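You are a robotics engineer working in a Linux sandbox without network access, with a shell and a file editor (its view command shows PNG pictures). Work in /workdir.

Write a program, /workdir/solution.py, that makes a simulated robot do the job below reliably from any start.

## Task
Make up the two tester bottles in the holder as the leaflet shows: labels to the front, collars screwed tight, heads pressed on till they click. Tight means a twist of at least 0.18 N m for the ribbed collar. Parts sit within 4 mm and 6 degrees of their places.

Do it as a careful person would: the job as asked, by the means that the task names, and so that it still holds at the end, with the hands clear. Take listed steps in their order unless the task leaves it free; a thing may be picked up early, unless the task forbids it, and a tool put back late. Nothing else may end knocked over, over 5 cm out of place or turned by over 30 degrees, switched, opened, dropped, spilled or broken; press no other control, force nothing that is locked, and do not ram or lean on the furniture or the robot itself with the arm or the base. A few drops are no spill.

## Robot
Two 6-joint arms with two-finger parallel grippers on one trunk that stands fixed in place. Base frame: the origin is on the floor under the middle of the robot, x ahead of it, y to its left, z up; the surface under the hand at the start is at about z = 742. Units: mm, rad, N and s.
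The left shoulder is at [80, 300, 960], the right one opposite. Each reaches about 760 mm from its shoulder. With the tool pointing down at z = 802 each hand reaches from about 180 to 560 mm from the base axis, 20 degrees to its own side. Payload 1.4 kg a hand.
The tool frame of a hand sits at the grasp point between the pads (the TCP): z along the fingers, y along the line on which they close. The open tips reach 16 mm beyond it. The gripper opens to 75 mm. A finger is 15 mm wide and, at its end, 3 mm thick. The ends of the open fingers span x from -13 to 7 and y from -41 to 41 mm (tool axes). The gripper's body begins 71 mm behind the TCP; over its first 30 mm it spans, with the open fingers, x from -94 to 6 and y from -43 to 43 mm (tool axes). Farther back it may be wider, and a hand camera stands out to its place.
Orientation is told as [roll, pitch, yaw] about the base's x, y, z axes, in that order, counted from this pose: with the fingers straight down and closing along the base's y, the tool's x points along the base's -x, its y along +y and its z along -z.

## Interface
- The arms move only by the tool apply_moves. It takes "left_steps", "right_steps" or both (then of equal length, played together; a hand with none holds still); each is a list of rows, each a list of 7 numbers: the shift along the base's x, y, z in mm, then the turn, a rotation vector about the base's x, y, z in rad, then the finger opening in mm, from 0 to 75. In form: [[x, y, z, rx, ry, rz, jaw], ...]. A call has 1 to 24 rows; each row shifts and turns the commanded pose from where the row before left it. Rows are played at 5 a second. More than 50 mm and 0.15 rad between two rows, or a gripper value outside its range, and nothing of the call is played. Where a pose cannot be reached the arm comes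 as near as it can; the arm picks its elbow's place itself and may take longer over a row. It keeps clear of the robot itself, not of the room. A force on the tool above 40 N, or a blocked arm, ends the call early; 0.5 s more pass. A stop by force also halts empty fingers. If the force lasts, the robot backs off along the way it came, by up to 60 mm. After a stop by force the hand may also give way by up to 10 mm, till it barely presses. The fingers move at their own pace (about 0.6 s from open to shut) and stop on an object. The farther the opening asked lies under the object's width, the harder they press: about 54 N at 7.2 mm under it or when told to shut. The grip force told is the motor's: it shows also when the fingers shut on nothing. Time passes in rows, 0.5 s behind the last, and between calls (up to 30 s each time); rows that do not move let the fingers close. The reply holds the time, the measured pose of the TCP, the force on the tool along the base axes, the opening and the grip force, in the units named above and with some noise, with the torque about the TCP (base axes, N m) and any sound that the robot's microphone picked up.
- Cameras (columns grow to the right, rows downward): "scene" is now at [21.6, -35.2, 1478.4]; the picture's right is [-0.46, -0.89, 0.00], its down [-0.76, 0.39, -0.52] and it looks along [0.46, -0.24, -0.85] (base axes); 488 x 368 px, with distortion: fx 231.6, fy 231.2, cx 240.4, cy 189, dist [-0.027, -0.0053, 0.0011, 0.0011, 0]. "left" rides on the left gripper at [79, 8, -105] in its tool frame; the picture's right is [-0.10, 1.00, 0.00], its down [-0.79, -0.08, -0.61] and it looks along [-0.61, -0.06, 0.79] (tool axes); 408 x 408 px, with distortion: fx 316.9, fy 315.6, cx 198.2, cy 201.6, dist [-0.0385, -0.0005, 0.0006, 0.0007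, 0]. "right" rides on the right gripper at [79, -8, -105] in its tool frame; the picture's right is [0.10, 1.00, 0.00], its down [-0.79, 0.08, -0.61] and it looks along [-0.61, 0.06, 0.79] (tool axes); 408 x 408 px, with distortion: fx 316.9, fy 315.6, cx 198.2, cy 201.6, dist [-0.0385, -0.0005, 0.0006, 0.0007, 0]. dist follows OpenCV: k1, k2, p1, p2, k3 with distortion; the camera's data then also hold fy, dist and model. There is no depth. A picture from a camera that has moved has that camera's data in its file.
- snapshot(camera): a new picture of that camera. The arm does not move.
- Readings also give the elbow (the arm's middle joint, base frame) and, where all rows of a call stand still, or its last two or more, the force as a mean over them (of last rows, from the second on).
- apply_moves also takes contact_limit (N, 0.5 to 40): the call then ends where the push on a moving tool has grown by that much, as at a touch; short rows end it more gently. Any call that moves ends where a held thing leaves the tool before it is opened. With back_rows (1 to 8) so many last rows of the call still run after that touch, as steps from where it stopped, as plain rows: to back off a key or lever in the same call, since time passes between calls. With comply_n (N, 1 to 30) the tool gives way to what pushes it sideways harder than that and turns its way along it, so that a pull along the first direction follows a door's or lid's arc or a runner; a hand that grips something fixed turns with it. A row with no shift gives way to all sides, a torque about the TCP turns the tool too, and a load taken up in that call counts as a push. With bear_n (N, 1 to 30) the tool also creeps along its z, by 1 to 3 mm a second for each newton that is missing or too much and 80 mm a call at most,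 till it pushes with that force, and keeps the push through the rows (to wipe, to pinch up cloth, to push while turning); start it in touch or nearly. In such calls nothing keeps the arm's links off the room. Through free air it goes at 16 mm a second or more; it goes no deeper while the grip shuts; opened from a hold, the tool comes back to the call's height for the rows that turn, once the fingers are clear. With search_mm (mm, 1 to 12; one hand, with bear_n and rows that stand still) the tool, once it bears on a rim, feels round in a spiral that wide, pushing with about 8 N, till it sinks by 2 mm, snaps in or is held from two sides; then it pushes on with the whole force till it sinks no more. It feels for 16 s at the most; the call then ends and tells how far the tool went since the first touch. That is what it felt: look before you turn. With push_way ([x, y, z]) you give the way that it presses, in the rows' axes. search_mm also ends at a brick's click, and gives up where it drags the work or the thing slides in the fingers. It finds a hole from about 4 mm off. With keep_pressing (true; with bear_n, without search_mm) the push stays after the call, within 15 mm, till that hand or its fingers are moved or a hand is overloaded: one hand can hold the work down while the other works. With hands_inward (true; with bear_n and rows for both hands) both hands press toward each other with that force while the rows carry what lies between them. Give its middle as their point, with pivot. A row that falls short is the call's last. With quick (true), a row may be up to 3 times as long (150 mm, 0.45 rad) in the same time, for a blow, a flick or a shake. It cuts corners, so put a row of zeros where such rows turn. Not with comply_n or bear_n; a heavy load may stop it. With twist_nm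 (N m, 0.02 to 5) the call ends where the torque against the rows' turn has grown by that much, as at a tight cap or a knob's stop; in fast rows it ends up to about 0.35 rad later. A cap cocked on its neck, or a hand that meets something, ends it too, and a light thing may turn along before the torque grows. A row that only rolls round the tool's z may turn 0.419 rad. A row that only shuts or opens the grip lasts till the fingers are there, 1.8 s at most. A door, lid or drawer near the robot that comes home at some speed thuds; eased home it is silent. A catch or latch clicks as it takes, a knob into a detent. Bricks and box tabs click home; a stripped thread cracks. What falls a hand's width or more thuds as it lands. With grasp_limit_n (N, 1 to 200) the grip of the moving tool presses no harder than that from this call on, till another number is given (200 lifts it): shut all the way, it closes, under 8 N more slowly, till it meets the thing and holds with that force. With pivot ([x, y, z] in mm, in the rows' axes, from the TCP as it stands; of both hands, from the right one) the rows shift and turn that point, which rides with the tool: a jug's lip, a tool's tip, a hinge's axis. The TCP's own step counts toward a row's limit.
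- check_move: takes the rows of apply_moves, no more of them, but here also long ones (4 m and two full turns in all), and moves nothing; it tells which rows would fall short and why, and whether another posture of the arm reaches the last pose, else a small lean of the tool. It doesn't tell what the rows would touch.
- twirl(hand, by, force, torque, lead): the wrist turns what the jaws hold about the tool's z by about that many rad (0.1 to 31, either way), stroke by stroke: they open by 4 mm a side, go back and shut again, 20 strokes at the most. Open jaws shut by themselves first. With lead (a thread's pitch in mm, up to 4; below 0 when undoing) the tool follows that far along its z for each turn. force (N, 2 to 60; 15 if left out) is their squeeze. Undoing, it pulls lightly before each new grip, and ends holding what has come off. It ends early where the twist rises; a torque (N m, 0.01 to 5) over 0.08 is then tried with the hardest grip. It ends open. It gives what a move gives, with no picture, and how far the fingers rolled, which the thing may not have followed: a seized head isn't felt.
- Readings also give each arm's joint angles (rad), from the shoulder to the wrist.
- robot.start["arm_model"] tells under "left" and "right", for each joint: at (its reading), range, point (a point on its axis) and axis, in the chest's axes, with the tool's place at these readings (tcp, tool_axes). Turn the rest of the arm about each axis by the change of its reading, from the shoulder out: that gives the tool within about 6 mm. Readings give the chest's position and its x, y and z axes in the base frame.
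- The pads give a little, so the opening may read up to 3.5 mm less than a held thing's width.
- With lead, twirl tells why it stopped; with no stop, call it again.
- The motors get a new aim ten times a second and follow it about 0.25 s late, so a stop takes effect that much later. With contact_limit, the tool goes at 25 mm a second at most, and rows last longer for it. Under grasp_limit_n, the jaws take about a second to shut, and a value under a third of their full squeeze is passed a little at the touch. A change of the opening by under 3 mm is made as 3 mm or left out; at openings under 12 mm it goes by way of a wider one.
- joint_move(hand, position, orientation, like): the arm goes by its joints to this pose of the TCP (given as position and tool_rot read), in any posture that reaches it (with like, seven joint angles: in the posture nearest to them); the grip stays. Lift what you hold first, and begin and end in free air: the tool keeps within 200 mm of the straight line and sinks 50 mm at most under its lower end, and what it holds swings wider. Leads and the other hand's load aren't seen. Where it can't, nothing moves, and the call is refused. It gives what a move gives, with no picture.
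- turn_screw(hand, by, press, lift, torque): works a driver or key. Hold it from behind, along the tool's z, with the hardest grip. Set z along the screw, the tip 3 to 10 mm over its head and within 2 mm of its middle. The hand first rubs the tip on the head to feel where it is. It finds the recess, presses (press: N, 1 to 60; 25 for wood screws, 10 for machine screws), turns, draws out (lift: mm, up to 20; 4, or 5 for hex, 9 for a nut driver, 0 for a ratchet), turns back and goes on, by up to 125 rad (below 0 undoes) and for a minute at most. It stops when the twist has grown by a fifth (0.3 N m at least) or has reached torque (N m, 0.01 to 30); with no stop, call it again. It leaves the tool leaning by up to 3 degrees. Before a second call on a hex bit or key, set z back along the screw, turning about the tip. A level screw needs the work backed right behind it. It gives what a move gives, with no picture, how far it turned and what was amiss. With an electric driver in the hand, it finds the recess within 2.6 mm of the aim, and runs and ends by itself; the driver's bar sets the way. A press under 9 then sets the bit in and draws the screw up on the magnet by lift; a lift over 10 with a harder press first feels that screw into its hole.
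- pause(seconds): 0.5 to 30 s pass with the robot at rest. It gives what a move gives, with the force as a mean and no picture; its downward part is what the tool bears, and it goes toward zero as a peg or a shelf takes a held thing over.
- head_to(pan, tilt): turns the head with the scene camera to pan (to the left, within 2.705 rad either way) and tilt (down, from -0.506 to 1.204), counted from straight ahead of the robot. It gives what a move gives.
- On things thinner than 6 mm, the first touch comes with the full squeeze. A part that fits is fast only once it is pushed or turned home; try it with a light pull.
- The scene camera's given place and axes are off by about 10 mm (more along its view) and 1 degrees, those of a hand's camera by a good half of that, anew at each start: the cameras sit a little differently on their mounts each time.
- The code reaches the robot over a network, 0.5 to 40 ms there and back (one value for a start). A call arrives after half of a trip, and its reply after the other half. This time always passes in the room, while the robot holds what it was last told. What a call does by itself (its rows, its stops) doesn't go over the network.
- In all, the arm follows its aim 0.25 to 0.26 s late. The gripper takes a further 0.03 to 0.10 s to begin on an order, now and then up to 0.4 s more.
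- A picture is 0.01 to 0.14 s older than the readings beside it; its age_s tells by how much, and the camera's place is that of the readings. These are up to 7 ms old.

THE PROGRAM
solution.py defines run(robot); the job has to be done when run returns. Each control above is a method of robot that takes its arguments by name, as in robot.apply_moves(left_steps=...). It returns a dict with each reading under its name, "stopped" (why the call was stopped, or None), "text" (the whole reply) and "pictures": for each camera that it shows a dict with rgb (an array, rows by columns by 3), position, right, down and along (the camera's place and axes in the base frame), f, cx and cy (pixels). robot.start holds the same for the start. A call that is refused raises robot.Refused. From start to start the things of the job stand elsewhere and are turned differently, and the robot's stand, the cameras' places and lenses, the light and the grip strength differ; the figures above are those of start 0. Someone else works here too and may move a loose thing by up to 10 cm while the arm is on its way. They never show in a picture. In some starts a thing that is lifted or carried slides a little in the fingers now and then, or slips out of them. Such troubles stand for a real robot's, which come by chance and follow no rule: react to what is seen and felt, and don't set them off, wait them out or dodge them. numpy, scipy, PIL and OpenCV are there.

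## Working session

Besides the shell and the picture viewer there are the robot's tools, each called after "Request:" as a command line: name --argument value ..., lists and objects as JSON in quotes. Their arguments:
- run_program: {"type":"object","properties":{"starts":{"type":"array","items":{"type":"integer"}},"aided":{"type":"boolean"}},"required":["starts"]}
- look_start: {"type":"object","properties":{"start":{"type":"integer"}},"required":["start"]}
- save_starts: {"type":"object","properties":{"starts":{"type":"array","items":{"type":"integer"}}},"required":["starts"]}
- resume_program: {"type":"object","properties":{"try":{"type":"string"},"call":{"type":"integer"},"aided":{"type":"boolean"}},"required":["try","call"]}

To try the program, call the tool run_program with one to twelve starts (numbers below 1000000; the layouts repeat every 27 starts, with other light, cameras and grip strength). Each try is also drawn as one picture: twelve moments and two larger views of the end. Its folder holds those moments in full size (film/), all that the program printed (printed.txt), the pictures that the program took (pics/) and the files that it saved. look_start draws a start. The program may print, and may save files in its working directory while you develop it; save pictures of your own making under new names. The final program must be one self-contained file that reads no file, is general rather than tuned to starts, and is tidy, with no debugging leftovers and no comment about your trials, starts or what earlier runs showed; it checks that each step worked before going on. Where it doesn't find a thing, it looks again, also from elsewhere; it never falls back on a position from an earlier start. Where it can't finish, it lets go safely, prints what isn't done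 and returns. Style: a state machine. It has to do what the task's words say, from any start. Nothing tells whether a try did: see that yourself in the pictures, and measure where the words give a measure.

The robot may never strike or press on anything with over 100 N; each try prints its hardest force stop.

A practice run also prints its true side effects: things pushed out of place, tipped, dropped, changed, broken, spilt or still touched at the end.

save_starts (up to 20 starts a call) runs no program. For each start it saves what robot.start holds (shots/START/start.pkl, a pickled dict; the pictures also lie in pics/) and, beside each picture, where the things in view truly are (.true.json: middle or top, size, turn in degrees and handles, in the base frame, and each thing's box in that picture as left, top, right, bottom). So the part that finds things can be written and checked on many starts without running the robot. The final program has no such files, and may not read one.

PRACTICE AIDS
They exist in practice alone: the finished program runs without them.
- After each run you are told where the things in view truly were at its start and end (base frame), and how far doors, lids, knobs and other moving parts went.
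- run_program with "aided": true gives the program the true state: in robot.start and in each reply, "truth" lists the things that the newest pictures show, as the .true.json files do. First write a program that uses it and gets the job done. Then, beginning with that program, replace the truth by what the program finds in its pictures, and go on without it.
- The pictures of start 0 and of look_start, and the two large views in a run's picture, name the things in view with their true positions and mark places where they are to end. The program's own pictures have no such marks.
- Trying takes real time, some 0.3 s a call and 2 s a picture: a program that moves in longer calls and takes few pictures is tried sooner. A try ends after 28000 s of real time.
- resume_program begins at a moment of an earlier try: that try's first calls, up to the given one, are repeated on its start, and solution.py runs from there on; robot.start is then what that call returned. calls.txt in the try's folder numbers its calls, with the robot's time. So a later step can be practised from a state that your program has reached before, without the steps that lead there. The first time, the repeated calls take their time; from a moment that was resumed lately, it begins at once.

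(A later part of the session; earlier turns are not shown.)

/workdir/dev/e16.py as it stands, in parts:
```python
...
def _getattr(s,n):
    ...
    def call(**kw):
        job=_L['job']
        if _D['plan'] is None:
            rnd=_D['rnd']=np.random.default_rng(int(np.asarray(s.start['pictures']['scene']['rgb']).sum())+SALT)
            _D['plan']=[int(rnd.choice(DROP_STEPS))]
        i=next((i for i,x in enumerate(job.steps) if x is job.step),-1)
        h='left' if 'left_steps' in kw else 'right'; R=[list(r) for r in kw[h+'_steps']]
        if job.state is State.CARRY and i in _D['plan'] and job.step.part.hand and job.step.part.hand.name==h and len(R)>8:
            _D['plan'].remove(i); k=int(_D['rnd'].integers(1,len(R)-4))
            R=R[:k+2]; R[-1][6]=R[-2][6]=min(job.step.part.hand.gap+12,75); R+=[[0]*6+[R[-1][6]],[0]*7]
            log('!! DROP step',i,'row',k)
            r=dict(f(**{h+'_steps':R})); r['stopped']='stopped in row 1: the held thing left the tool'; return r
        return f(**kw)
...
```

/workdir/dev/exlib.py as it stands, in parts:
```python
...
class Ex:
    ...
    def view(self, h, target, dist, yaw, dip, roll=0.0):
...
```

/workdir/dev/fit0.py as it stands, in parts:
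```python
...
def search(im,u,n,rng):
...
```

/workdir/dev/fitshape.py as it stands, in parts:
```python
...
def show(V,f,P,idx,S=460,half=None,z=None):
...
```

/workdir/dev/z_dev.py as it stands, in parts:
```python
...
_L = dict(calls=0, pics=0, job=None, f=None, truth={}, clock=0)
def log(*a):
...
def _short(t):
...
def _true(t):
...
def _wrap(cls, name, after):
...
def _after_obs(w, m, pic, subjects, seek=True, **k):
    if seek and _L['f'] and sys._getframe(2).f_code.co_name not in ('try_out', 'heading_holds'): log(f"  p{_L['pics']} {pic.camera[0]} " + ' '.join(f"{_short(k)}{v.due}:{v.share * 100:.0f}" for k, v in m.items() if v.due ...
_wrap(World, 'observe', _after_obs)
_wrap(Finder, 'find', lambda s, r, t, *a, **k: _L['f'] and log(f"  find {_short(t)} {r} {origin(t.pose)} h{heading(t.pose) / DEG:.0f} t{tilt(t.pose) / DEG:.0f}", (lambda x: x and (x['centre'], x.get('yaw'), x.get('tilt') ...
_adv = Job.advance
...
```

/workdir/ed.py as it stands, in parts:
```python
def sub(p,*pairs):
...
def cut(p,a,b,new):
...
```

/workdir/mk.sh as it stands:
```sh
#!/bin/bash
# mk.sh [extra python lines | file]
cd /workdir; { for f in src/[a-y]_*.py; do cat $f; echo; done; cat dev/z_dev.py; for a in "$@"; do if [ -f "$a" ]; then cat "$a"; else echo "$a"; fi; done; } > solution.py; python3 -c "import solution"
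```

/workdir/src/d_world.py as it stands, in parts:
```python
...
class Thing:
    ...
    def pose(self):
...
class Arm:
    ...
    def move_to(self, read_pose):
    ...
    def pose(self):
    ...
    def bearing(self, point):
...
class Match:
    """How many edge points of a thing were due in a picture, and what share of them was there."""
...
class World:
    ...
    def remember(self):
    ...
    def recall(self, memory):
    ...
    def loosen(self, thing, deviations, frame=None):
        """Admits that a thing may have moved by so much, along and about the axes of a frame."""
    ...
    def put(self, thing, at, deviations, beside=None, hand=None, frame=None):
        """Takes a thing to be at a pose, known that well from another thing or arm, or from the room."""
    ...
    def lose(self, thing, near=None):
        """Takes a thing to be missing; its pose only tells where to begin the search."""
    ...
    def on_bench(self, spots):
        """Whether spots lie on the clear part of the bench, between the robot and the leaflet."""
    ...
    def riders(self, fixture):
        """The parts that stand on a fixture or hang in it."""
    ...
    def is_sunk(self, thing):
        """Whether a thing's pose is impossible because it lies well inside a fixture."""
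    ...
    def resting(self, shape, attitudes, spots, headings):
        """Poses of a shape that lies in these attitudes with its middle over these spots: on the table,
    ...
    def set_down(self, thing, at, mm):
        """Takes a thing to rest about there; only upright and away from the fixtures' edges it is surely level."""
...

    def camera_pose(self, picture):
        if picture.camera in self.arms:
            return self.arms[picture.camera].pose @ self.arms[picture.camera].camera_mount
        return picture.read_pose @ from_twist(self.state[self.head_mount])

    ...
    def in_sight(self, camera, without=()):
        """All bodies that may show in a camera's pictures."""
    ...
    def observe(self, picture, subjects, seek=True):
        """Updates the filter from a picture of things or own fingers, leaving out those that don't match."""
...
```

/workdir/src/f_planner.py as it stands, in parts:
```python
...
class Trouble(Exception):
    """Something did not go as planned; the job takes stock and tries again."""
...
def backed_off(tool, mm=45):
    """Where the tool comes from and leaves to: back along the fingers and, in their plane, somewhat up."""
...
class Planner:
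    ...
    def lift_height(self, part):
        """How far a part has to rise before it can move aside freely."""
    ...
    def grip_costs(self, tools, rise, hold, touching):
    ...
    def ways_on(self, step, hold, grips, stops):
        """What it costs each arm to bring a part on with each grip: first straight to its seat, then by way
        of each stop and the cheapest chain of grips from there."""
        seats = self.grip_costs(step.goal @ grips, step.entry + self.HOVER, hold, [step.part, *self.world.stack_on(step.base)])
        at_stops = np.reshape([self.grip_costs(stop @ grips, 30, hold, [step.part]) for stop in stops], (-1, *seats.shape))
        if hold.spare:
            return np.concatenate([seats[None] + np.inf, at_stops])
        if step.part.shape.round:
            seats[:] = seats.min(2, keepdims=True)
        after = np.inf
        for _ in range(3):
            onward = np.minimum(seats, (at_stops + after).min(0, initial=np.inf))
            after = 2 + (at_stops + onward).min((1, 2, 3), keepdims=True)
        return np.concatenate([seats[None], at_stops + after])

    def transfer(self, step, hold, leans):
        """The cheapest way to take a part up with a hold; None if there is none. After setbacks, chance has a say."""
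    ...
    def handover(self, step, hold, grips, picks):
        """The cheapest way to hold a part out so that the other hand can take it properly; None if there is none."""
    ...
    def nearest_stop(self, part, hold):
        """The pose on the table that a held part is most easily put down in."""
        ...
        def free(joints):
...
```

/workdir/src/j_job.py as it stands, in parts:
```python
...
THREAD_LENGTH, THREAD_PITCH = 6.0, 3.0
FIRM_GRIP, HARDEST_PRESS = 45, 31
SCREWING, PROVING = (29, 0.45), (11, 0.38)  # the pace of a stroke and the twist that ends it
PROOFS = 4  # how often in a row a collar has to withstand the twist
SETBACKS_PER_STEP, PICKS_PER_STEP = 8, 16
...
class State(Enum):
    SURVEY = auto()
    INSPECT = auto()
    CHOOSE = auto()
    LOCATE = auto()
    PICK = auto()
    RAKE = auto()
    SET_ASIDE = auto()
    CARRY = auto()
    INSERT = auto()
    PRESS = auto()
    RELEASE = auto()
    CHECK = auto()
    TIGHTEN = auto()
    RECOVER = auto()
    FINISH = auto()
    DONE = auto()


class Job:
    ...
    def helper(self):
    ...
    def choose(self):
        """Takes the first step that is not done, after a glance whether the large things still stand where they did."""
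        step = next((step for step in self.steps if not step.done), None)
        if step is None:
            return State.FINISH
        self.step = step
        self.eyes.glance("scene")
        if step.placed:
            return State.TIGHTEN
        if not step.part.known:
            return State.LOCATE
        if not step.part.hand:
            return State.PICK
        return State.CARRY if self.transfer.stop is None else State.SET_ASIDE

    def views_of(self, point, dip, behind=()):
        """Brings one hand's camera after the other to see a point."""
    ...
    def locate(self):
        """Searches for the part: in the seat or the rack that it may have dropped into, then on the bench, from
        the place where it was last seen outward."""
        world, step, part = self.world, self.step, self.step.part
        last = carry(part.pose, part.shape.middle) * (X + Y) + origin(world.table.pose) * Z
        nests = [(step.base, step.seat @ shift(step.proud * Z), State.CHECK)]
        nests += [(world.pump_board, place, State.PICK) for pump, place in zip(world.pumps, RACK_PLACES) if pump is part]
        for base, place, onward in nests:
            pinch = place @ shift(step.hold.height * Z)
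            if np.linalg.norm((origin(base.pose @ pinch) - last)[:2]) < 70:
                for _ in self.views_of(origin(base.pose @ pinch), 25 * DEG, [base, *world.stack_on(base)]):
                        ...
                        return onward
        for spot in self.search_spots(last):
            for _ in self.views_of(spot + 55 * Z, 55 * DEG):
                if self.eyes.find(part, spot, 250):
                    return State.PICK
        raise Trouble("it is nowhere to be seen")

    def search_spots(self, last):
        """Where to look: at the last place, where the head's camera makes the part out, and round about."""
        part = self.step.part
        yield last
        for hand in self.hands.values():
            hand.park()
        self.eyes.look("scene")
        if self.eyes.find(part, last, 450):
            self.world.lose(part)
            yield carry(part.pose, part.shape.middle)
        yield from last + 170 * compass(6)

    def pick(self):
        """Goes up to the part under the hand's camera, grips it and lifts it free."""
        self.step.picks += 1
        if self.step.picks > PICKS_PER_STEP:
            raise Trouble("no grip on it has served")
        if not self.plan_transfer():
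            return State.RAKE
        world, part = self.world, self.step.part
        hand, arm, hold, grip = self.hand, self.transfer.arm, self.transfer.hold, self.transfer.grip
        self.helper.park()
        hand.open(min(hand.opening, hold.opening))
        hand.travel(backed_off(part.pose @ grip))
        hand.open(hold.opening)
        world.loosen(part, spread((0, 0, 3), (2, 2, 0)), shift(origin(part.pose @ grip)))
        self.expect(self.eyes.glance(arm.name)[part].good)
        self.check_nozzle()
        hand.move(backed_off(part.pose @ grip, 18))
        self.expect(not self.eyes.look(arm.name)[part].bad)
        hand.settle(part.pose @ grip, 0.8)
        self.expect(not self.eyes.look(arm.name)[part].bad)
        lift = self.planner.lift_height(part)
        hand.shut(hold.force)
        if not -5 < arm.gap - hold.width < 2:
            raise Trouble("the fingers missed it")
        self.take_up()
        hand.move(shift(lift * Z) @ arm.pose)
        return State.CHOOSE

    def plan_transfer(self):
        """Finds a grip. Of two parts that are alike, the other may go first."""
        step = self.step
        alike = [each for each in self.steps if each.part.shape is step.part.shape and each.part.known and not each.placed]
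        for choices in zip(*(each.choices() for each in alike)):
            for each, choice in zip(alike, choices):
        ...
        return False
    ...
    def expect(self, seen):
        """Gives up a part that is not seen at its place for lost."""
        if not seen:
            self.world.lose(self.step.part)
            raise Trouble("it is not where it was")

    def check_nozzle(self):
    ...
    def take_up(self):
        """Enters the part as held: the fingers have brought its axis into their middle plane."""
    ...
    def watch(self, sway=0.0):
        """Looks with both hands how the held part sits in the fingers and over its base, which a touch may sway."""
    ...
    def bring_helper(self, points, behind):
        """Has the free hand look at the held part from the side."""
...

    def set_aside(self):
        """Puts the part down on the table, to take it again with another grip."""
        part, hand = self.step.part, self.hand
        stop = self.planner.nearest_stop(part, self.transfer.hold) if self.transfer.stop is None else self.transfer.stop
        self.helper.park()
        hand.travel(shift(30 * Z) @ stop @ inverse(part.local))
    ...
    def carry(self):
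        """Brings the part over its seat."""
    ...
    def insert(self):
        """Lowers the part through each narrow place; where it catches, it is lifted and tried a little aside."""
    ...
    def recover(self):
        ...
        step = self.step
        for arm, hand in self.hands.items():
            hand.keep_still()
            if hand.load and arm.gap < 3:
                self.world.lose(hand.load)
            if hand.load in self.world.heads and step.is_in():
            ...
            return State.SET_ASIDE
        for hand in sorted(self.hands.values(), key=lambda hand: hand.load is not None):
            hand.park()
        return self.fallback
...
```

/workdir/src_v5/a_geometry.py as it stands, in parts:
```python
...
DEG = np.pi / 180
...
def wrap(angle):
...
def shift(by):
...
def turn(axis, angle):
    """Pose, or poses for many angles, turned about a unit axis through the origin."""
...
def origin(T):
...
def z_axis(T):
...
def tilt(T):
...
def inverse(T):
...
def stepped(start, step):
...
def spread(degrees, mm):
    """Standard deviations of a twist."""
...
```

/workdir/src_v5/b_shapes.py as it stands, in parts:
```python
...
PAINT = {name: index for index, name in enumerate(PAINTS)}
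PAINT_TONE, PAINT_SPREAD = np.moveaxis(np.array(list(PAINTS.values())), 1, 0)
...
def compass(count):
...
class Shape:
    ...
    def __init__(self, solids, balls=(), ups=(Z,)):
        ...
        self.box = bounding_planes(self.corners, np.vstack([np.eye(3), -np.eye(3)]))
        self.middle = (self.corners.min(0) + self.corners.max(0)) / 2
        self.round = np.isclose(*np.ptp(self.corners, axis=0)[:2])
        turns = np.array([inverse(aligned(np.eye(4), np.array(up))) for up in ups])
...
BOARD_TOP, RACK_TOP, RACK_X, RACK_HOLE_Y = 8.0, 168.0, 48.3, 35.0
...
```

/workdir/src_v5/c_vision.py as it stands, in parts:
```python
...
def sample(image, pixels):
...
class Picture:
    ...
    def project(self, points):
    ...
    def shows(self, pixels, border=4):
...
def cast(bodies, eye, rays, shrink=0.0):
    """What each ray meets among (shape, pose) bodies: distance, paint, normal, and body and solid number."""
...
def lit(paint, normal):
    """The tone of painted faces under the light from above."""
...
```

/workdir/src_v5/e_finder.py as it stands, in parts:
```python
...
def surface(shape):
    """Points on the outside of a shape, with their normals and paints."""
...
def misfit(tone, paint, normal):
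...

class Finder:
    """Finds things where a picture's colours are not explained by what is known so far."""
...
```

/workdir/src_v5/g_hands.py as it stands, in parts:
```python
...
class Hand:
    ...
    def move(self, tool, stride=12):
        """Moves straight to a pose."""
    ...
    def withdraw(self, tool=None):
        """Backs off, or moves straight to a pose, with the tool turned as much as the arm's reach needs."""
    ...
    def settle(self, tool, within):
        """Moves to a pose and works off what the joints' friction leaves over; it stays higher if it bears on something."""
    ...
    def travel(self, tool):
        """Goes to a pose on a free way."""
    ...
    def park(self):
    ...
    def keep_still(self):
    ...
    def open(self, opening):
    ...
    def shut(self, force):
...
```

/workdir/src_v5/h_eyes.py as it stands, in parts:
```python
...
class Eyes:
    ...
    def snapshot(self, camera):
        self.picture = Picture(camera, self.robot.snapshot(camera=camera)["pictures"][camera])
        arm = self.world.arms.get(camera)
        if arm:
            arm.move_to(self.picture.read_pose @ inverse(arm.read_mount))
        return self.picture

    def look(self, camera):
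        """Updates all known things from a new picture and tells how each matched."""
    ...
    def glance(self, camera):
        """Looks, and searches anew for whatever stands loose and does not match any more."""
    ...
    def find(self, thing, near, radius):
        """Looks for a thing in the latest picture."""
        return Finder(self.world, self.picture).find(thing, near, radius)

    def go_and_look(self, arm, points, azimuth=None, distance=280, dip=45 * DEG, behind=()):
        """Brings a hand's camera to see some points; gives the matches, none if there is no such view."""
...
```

```bash
cd /workdir && cat > /tmp/e.py <<'E'
from ed import *
sub('src/f_planner.py','[self.grip_costs(stop @ grips, 30, hold, [step.part]) for stop in stops], (-1, *seats.shape))',
'[self.grip_costs(stop @ grips, 30, hold, [step.part]) + 6 * tilt(stop) for stop in stops],\n                              (-1, *seats.shape))')
J='src/j_job.py'
sub(J,'    SET_ASIDE = auto()\n','    HAND_OVER = auto()\n    SET_ASIDE = auto()\n',
'''        return State.CARRY if self.transfer.stop is None else State.SET_ASIDE
''','''        if self.transfer.stop is None:
            return State.CARRY
        return State.HAND_OVER if self.transfer.sequel else State.SET_ASIDE
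''')
cut(J,'    def pick(self):','    def plan_transfer','''    def pick(self):
        """Grips the part and lifts it free."""
        self.step.picks += 1
        if self.step.picks > PICKS_PER_STEP:
            raise Trouble("no grip on it has served")
        if not self.plan_transfer():
            return State.RAKE
        self.helper.park()
        self.grasp(self.transfer)
        self.hand.move(shift(self.planner.lift_height(self.step.part) * Z) @ self.hand.arm.pose)
        return State.CHOOSE

    def grasp(self, transfer):
        """Goes up to the part under the hand's camera and shuts the fingers on it."""
        world, part = self.world, self.step.part
        hand, arm, hold, grip = self.hands[transfer.arm], transfer.arm, transfer.hold, transfer.grip
        hand.open(min(hand.opening, hold.opening))
        hand.travel(backed_off(part.pose @ grip))
        hand.open(hold.opening)
        world.loosen(part, spread((0, 0, 3), (2, 2, 0)), shift(origin(part.pose @ grip)))
        self.expect(self.eyes.glance(arm.name)[part].good)
        self.check_nozzle()
        hand.move(backed_off(part.pose @ grip, 18))
        self.expect(not self.eyes.look(arm.name)[part].bad)
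        hand.settle(part.pose @ grip, 0.8)
        self.expect(not self.eyes.look(arm.name)[part].bad)
        hand.shut(hold.force)
        if not -5 < arm.gap - hold.width < 2 or arm.gap < EMPTY_GAP:
            raise Trouble("the fingers missed it")
        self.transfer = transfer
        self.take_up()

''')
sub(J,'''    def set_aside(self):
        """Puts the part down on the table, to take it again with another grip."""
        part, hand = self.step.part, self.hand
        stop = self.planner.nearest_stop(part, self.transfer.hold) if self.transfer.stop is None else self.transfer.stop
''','''    def hand_over(self):
        """Holds a part that was picked up the wrong way round out to the other hand."""
        part, giver, hold = self.step.part, self.hand, self.transfer.hold
        self.helper.park()
        giver.travel(self.transfer.stop @ self.transfer.grip)
        self.world.loosen(part, spread((2, 6, 2), (2, 0.5, 2)), giver.arm.pose)
        self.bring_helper(carry(part.pose, self.step.hold.height * Z), [part])
        if not any(match.good for match in self.watch()):
            raise Trouble("it can't be made out in the fingers")
        picks = [[0 if arm is giver.arm else np.inf] for arm in self.hands]
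        meeting = self.planner.handover(self.step, hold, inverse(part.local)[None], np.array(picks))
        if meeting is None:
            return State.SET_ASIDE
        self.helper.park()
        giver.travel(meeting.stop @ meeting.grip)
        self.grasp(meeting.sequel)
        giver.open(hold.opening)
        giver.withdraw()
        return State.CHOOSE

    def set_aside(self):
        """Puts the part down on the table, to take it again with another grip."""
        part, hand, stop = self.step.part, self.hand, self.transfer.stop
        if stop is None or self.transfer.sequel:
            stop = self.planner.nearest_stop(part, self.transfer.hold)
''',
'''        if not seen:
            self.world.lose(self.step.part)
''','''        if not seen:
            if not self.step.part.hand:
                self.world.lose(self.step.part)
''','Gives up a part that is not seen at its place for lost.','A part that is not seen at its place is given up for lost, unless a hand holds it.',
'FIRM_GRIP, HARDEST_PRESS = 45, 31\n','FIRM_GRIP, HARDEST_PRESS, EMPTY_GAP = 45, 31, 2\n',
'''        for arm, hand in self.hands.items():
            hand.keep_still()
            if hand.load and arm.gap < 3:
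''','''        hands = sorted(self.hands.values(), key=lambda hand: hand.load is not None)
        for hand in hands:
            arm = hand.arm
            hand.keep_still()
            if hand.load and arm.gap < EMPTY_GAP:
''','''        for hand in sorted(self.hands.values(), key=lambda hand: hand.load is not None):
            hand.park()''','''        for hand in hands:
            hand.park()''')
E
PYTHONPATH=. python3 /tmp/e.py && sed -n 1,75p src/c_vision.py; grep -h -E 'find (pu|co|he)[01]' runs/034_start{34,36,37,39,43,44}/log.txt | awk '{print $2,$3,$(NF-4),$(NF-3),$(NF-2),$(NF-1),$NF}' | uniq | grep -v ' 0)$' | head -30
```

```text
# -------------------------------------------------------------------------------------- vision

OPPONENTS = np.array([[1 / 3, 1 / 3, 1 / 3], [-0.5, 1, -0.5], [0.5, 0, -0.5]], np.float32)


def sample(image, pixels):
    flat = pixels.reshape(len(pixels), -1, 2).astype(np.float32)
    values = cv2.remap(image, flat, None, cv2.INTER_LINEAR, borderMode=cv2.BORDER_REPLICATE)
    return values.reshape(pixels.shape[:-1] + image.shape[2:])


class Picture:
    """One picture with its lens; points and rays are in the camera's frame."""

    def __init__(self, camera, data):
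        self.camera = camera
        left, _, right = np.linalg.svd(np.column_stack([data["right"], data["down"], data["along"]]))
        self.read_pose = pose(left @ right, data["position"])
        self.focal = np.array([data["f"], data.get("fy", data["f"])])
        self.centre = np.array([data["cx"], data["cy"]])
        self.distortion = np.array(data.get("dist", np.zeros(5)), float)
        self.size = np.array(data["rgb"].shape[1::-1])
        self.colour = cv2.GaussianBlur(np.asarray(data["rgb"], np.float32), (0, 0), 0.7)
        self.tone = np.log(self.colour + 12) @ OPPONENTS.T

    def distort(self, flat):
        k1, k2, p1, p2, k3 = self.distortion
        x, y = flat[..., 0], flat[..., 1]
        r2 = np.minimum(x * x + y * y, 3.0)
        scale = 1 + r2 * (k1 + r2 * (k2 + r2 * k3))
        return np.stack([x * scale + 2 * p1 * x * y + p2 * (r2 + 2 * x * x),
                         y * scale + 2 * p2 * x * y + p1 * (r2 + 2 * y * y)], -1)

    def project(self, points):
        flat = np.clip(points[..., :2] / np.maximum(points[..., 2:], 1e-3), -9, 9)
        return self.distort(flat) * self.focal + self.centre

    def rays(self, pixels):
        flat = wanted = (pixels - self.centre) / self.focal
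        for _ in range(6):
            flat = flat + wanted - self.distort(flat)
        return unit(np.concatenate([flat, np.ones_like(flat[..., :1])], -1))

    def shows(self, pixels, border=4):
        return np.all((pixels > border) & (pixels < self.size - 1 - border), -1)


def cast(bodies, eye, rays, shrink=0.0):
    """What each ray meets among (shape, pose) bodies: distance, paint, normal, and body and solid number."""
    depth, normal = np.full(len(rays), np.inf), np.zeros((len(rays), 3))
    paint, source = np.zeros(len(rays), int), np.full((len(rays), 2), -1)
    for body, (shape, T) in enumerate(bodies):
        local_eye, local_rays = carry(inverse(T), eye), rays @ T[:3, :3]
        enter, leave, _, _ = ray_span(shape.box, local_eye, local_rays)
        near = np.flatnonzero((enter < leave) & (leave > 0) & (enter < depth))
        for number, solid in enumerate(shape.solids if len(near) else ()):
            reach, facing = solid.hit(local_eye, local_rays[near], shrink)
            closer = reach < depth[near]
            rows = near[closer]
            depth[rows], normal[rows] = reach[closer], facing[closer] @ T[:3, :3].T
            paint[rows], source[rows] = PAINT[solid.paint], (body, number)
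    return depth, paint, normal, source


def lit(paint, normal):
    """The tone of painted faces under the light from above."""
    return PAINT_TONE[paint] + SKYLIGHT * (normal[..., 2:] - 1) * X


class Outline:
    """The edge points that some bodies should show in a picture, and the contrast due across each."""
    SPACING = 2.5

    def __init__(self, picture, camera, subjects, bodies, shadows=()):
        eye, to_camera = origin(camera), inverse(camera)
he0 False ([306.0, -51.0, 755.0], 71.0, 180)
he0 True ([306.0, -51.0, 755.0], 71.0, 180)
he0 True ([285.0, -36.0, 755.0], 65.0, 180)
he0 True ([262.0, -27.0, 755.0], 64.0, 180)
co1 True ([365.0, -141.0, 759.0], 45.0, 90)
co1 True ([346.0, -121.0, 754.0], 116.0, 180)
co1 True ([323.0, -128.0, 754.0], 112.0, 180)
co1 True ([299.0, -137.0, 754.0], 112.0, 180)
co1 True ([318.0, -120.0, 754.0], 112.0, 180)
co1 True -114.8 777. ] h-147 t178
co1 True ([315.0, -112.0, 754.0], 113.0, 180)
co1 True 285.8 -108.6 777.9] h40 t179
co1 True ([310.0, -104.0, 754.0], 112.0, 180)
co1 True ([324.0, -82.0, 754.0], 109.0, 180)
co1 True ([337.0, -61.0, 754.0], 110.0, 180)
co1 True [347.9 -27.3 776.2] h-28 t179
co1 True ([332.0, -51.0, 754.0], 110.0, 180)
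co1 True -20.3 777. ] h140 t179
co1 True [322.5 -31. 777.2] h-140 t178
co1 True ([304.0, -60.0, 754.0], 116.0, 180)
pu1 True ([509.0, -36.0, 761.0], -22.0, 99)
pu1 True ([574.0, -242.0, 750.0], -50.0, 86)
```

```bash
cd /workdir && cat > /tmp/e.py <<'E'
from ed import *
cut('src/e_finder.py','class Finder:',None,'''class Evidence:
    """What a picture shows beyond the things known so far: for each pixel, the depth of what is known
    and the misfit of colour that a new thing has to beat."""
    STRIDE = 3

    def __init__(self, world, picture):
        self.picture, self.camera = picture, world.camera_pose(picture)
        grid = np.stack(np.meshgrid(*(np.arange(1.0, size, self.STRIDE) for size in picture.size)), -1)
        eye, rays = origin(self.camera), picture.rays(grid.reshape(-1, 2)) @ self.camera[:3, :3].T
        depth, paint, normal, _ = cast(world.in_sight(picture.camera), eye, rays)
        depth = np.minimum(depth, 1e4)
        ahead = np.all(np.abs((eye + rays * depth[:, None])[:, :2] - (430, 0)) < (230, 500), 1)
        known = ahead & (paint != PAINT["other"])
        offsets = sample(picture.tone, grid).reshape(-1, 3) - lit(paint, normal)
        self.tone = picture.tone - np.median(offsets[known] if known.any() else offsets, 0)

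        def full(values):
            return cv2.resize(values.reshape(*grid.shape[:2], -1).astype(np.float32), tuple(picture.size),
                              interpolation=cv2.INTER_NEAREST)

        as_known = np.sum(((self.tone - full(lit(paint, normal))) / full(PAINT_SPREAD[paint])) ** 2, -1)
        as_any = np.min([misfit(self.tone, each, 0.7 * Z) for name, each in PAINT.items() if name != "other"], 0)
        self.depth, self.rival = full(depth), np.minimum(np.minimum(as_known, as_any + 6), 12)

    def rays_to(self, paint):
        row, column = np.nonzero(self.rival - misfit(self.tone, paint, 0.7 * Z) > 2)
        return self.picture.rays(np.column_stack([column, row]).astype(float)) @ self.camera[:3, :3].T

    def scores(self, shape, poses):
        """For each pose, how far a shape's paints show inside its outline and not around it; 1 at best."""
        points, normals, paints = surface(shape)
        sight, normals = carry(poses, points) - origin(self.camera), normals @ np.swapaxes(poses[:, :3, :3], 1, 2)
        pixels, reach = self.picture.project(sight @ self.camera[:3, :3]), np.linalg.norm(sight, axis=-1)

        def evidence(at, paint, normal, distance):
            column, row = np.moveaxis(np.clip(at.round(), 0, self.picture.size - 1).astype(int), -1, 0)
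            shown = self.picture.shows(at, 0) & (distance < self.depth[row, column] + 15)
            return shown * np.tanh((self.rival[row, column] - misfit(self.tone[row, column], paint, normal)) / 3)

        facing = np.maximum(-np.sum(sight * normals, -1), 0) / np.sqrt(np.bincount(paints))[paints]
        inside = np.sum(facing * evidence(pixels, paints, normals, reach).clip(-0.2), 1) / facing.sum(1)
        ways = compass(16)[:, :2]
        outermost = np.take_along_axis(pixels, (pixels @ ways.T).argmax(1)[..., None], 1)
        outermost = np.hstack([outermost, (outermost + np.roll(outermost, 1, 1)) / 2])
        around = outermost + np.vstack([ways, ways]) * (2 + 6 * self.picture.focal[0] / reach.mean(1))[:, None, None]
        return inside - 1.5 * np.maximum(evidence(around, shape.paint, 0.7 * Z, 0), 0).mean(1)


class Finder:
    """Looks for a thing within a radius of a point, in one picture or in several that an arm has just taken."""
    ROUNDS = ((0.15, 60), (0.15, 40), (0.08, 24), (0.04, 16), (0.02, 12))  # scatter, and how many guesses are kept

    def __init__(self, world, pictures, thing, near, radius):
        self.world, self.pictures, self.thing, self.near, self.radius = world, pictures, thing, near, radius
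        self.riders = {rider: inverse(thing.pose) @ rider.pose for rider in world.riders(thing)}
        self.before = world.remember()
        for each in (thing, *self.riders):
            each.known = False
        self.bare = world.remember()
        self.views = [Evidence(world, world.attend(picture)) for picture in pictures]
        world.recall(self.before)

    def scores(self, poses):
        return np.mean([view.scores(self.thing.shape, poses) for view in self.views], 0)

    def allowed(self, spots):
        return (np.linalg.norm(spots - self.near[:2], axis=1) < self.radius) & self.world.on_bench(spots)

    def seeds(self, view, propped):
        """A trial for each pixel of the thing's paint: attitude, x, y, heading, two slopes and a rise."""
        shape, random, rays = self.thing.shape, self.world.random, view.rays_to(self.thing.shape.paint)
        attitude = random.integers(-1, len(shape.attitudes), len(rays)).clip(0)
        headings, rise = random.uniform(0, 2 * np.pi, len(rays)), propped * random.exponential(15, len(rays))
        core, middle = np.moveaxis(carry(turn(Z, headings) @ shape.attitudes[attitude], [shape.core, shape.middle]), 1, 0)
        drop = origin(self.world.table.pose)[2] + BOARD_TOP / 2 + core[:, 2] + rise - origin(view.camera)[2]
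        spots = (origin(view.camera) + rays * (drop / np.minimum(rays[:, 2], -0.01))[:, None] + middle - core)[:, :2]
        return np.column_stack([attitude, spots, headings, propped * random.normal(0, 0.3, spots.shape), rise])[self.allowed(spots)]

    def poses_of(self, trials):
        shape = self.thing.shape
        cores = self.world.resting(shape, shape.attitudes[trials[:, 0].astype(int)], trials[:, 1:3], trials[:, 3]) @ shift(shape.core)
        return stepped(cores, np.insert(trials[:, 4:], [2] * 3, 0, axis=1)) @ shift(-shape.core)

    def guesses(self, propped=False):
        """The thing's likeliest poses, at rest on a floor or else propped on anything, by a particle search."""
        shape, random = self.thing.shape, self.world.random
        trials = np.vstack([self.seeds(view, propped) for view in self.views])
        if not len(trials):
            return []
        size = np.ptp(shape.corners, axis=0)[:2].min()
        _, cell, crowd = np.unique((trials[:, 1:3] / size).round(), axis=0, return_inverse=True, return_counts=True)
        chance = 1 / np.sqrt(crowd[cell.ravel()])
        trials = random.choice(trials, 1000 + 600 * len(shape.attitudes) + 2000 * propped, p=chance / chance.sum())
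        scales = np.array([0, size, size, 2.5, propped, propped, size * propped])
        for scatter, kept in np.repeat(self.ROUNDS, 1 + propped, 0):
            trials = trials + random.normal(size=trials.shape) * scatter * scales
            poses = self.poses_of(trials)
            scores, best = self.scores(poses) - ~self.allowed(trials[:, 1:3]), []
            left = np.where(scores > scores.max() - 0.25 - 4 * scatter, scores, -np.inf)
            while len(best) < kept and np.isfinite(left.max()):
                best.append(left.argmax())
                apart = trials - trials[best[-1]]
                spins = shape.round and abs(z_axis(poses[best[-1]])[2]) > 0.8
                alike = ((np.abs(wrap(apart[:, 3])) < 0.6) | spins) & (apart[:, 0] == 0)
                left[alike & (np.linalg.norm(apart[:, 1:3], axis=1) < 0.7 * size)] = -np.inf
            trials = np.repeat(trials[best], 40, 0)
        return [poses[index] for index in best if scores[index] > 0.2]

    def hints(self):
        """Up to two places where the thing's colours seem to show."""
        spots = [carry(guess, self.thing.shape.middle) for guess in self.guesses()]
        return spots[:1] + [spot for spot in spots if np.linalg.norm(spot - spots[0]) > 100][:1]

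    def try_out(self, guess):
        """Fits the thing to the pictures from a guess; gives how well its edges and its colours match."""
        world, thing = self.world, self.thing
        close = self.pictures[0].camera != "scene" and thing not in world.floor_heights
        world.recall(self.bare)
        world.set_down(thing, guess, 6 if close else 30)
        matches = [world.observe(world.attend(picture), [thing], seek=close)[thing] for picture in self.pictures]
        due = sum(match.due for match in matches)
        return Match(due, sum(match.due * match.share for match in matches) / max(due, 1)), self.scores(thing.pose[None])[0]

    def find(self):
        """Enters the thing in the world where it matches best, if it does anywhere. What stood on it goes along."""
        world, thing, results = self.world, self.thing, []
        for propped in (False, True)[:len(self.pictures)]:
            for guess in self.guesses(propped):
                match, score = self.try_out(guess)
                if match.sure and score > (0.25 if self.pictures[0].camera == "scene" else 0.42) and not world.is_sunk(thing):
                    unlikely = 0.25 * (propped or min(tilt(guess), 1)) / len(self.pictures) + 0.05 * propped
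                    results.append((match.share + score - unlikely, world.remember()))
        world.recall(max(results, key=lambda result: result[0])[1] if results else self.before)
        for rider, place in self.riders.items() if results else ():
            world.put(rider, thing.pose @ place, spread((0.2, 0.2, 2), (1, 1, 0.3)), thing)
        return bool(results)
''')
sub('src/b_shapes.py','''        self.middle = (self.corners.min(0) + self.corners.max(0)) / 2
''','''        self.middle, self.core = (self.corners.min(0) + self.corners.max(0)) / 2, solids[0].corners.mean(0)
''')
sub('src/d_world.py','''    def camera_pose(self, picture):''','''    def attend(self, picture):
        """Takes an arm to stand as it did for a picture of its camera."""
        arm = self.arms.get(picture.camera)
        if arm:
            arm.move_to(picture.read_pose @ inverse(arm.read_mount))
        return picture

    def camera_pose(self, picture):''')
sub('src/h_eyes.py','''        arm = self.world.arms.get(camera)
        if arm:
            arm.move_to(self.picture.read_pose @ inverse(arm.read_mount))
        return self.picture
''','''        return self.world.attend(self.picture)
''','''        return Finder(self.world, self.picture).find(thing, near, radius)
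''','''        return Finder(self.world, [self.picture], thing, near, radius).find()

    def hints(self, thing, near, radius):
        """Where a thing seems to be in the latest picture."""
        return Finder(self.world, [self.picture], thing, near, radius).hints()

    def examine(self, arm, thing, spot):
        """Looks for a thing at a spot from three sides, which tells how it lies."""
        azimuth = arm.bearing(spot) + self.world.random.normal(0, 0.15)
        pictures = [self.picture for aside, dip in ((-45, 35), (45, 35), (0, 60))
                    if self.go_and_look(arm, spot + 10 * Z, azimuth + aside * DEG, 250, dip * DEG)]
        return bool(pictures) and Finder(self.world, pictures, thing, spot, 120).find()
''')
sub('src/j_job.py','''            for _ in self.views_of(spot + 55 * Z, 55 * DEG):
                if self.eyes.find(part, spot, 250):
''','''            for arm in self.views_of(spot + 55 * Z, 55 * DEG):
                if any(self.eyes.examine(arm, part, hint) for hint in self.eyes.hints(part, spot, 250)):
''','''        part = self.step.part
        yield last
''','''        yield last
''','''        if self.eyes.find(part, last, 450):
            self.world.lose(part)
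            yield carry(part.pose, part.shape.middle)
''','''        yield from self.eyes.hints(self.step.part, last, 450)
''')
sub('dev/z_dev.py',"_wrap(Finder, 'find', lambda s, r, t, *a, **k: _L['f'] and log(f\"  find {_short(t)}","_wrap(Finder, 'hints', lambda s, r: _L['f'] and log('  hints', *r, (lambda x: x and (x['centre'], x.get('yaw'), x.get('tilt')))(_true(s.thing)) or ''))\n_wrap(Finder, 'find', lambda s, r: _L['f'] and (t := s.thing) and log(f\"  find {_short(t)}",
"sys._getframe(2).f_code.co_name not in ('try_out', 'heading_holds')","sys._getframe(2).f_code.co_name not in ('try_out', 'heading_holds', '<listcomp>')")
sub('dev/e16.py',"_D['plan']=[int(rnd.choice(DROP_STEPS))]","_D['plan']=list(np.atleast_1d(DROP_STEPS[rnd.integers(len(DROP_STEPS))]))")
E
PYTHONPATH=. python3 /tmp/e.py && ./mk.sh && cat dev/t17.py dev/fdbg.py; python3 --version
```

```text
from core import *
seen=set()
for d in sorted(glob.glob('/workdir/runs/0*_start*'),reverse=True):
    r,s=d.split('/')[-1].split('_start')
    if s in seen or not os.path.exists(d+'/st/p005.pkl') or int(r)<24: continue
    try: job,pic=replay(f'{r}_{s}',5)
    except Exception as e: continue
    if pic.camera!='scene' or not L['truth']: continue
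    seen.add(s); w=job.world; m=w.remember(); out=[]
    for seed in range(2):
        w.recall(m); w.random=np.random.default_rng(seed+1)
        for t in [w.holder,w.pump_board,*w.bottles,w.bottle_board]:
            ok=job.eyes.find(t,origin(w.holder.pose) if w.holder.known else BENCH_MIDDLE,480)
            if not ok: out.append('MISS '+short(t)); break
            x=true(t)
            if x:
                e=np.linalg.norm((carry(t.pose,t.shape.middle)-x['centre'])[:2]); dy=wrap(heading(t.pose)-(x['yaw']+90)*DEG)/DEG
                if e>30 or abs(dy)>8 and not(t is w.bottle_board and abs(dy)>172): out.append(f'{short(t)} e{e:.0f} y{dy:.0f}')
    print(r,s,out,flush=True)
from core import *
def fdbg(w,pic,t,near,radius):
    F=Finder(w,pic); before=w.remember(); t.known=False; F.explain(); o=[]
    for g in F.guesses(t.shape,near,radius):
        s0=F.scores(t.shape,g[None])[0]
        m,s=F.try_out(t,g)
        o.append(f"{origin(t.pose)[:2].round()}h{heading(t.pose)/DEG:.0f}t{tilt(t.pose)/DEG:.0f} {m.due}:{m.share:.2f} s{s0:.2f}/{s:.2f}")
        w.recall(before)
    w.recall(before)
    print('   ',short(t),' | '.join(o[:4])); return F
Python 3.13.15
```

```bash
cd /workdir/dev && timeout 200 python3 t17.py | tr '\n' ';'; cd .. && ./mk.sh dev/e16.py 'SALT=0; DROP_STEPS=[[4,5,6,7,8,9],[5,6,7,8,9],[6,7,8,9],[8,9]]'
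```

```text
035 63 [];035 61 ['pibo e30 y0'];035 60 [];035 59 ['MISS pubo'];035 58 [];035 57 [];035 56 [];035 55 [];035 54 [];035 50 ['pibo e17 y64', 'pibo e16 y13'];035 46 ['pibo e4 y178', 'pibo e5 y179'];035 35 ['MISS pubo'];034 45 [];034 44 [];034 43 ['pibo e17 y164'];034 42 ['pibo e3 y-180', 'pibo e4 y-178'];034 39 [];034 37 [];034 36 [];034 34 [];034 33 [];034 32 [];034 31 [];
```

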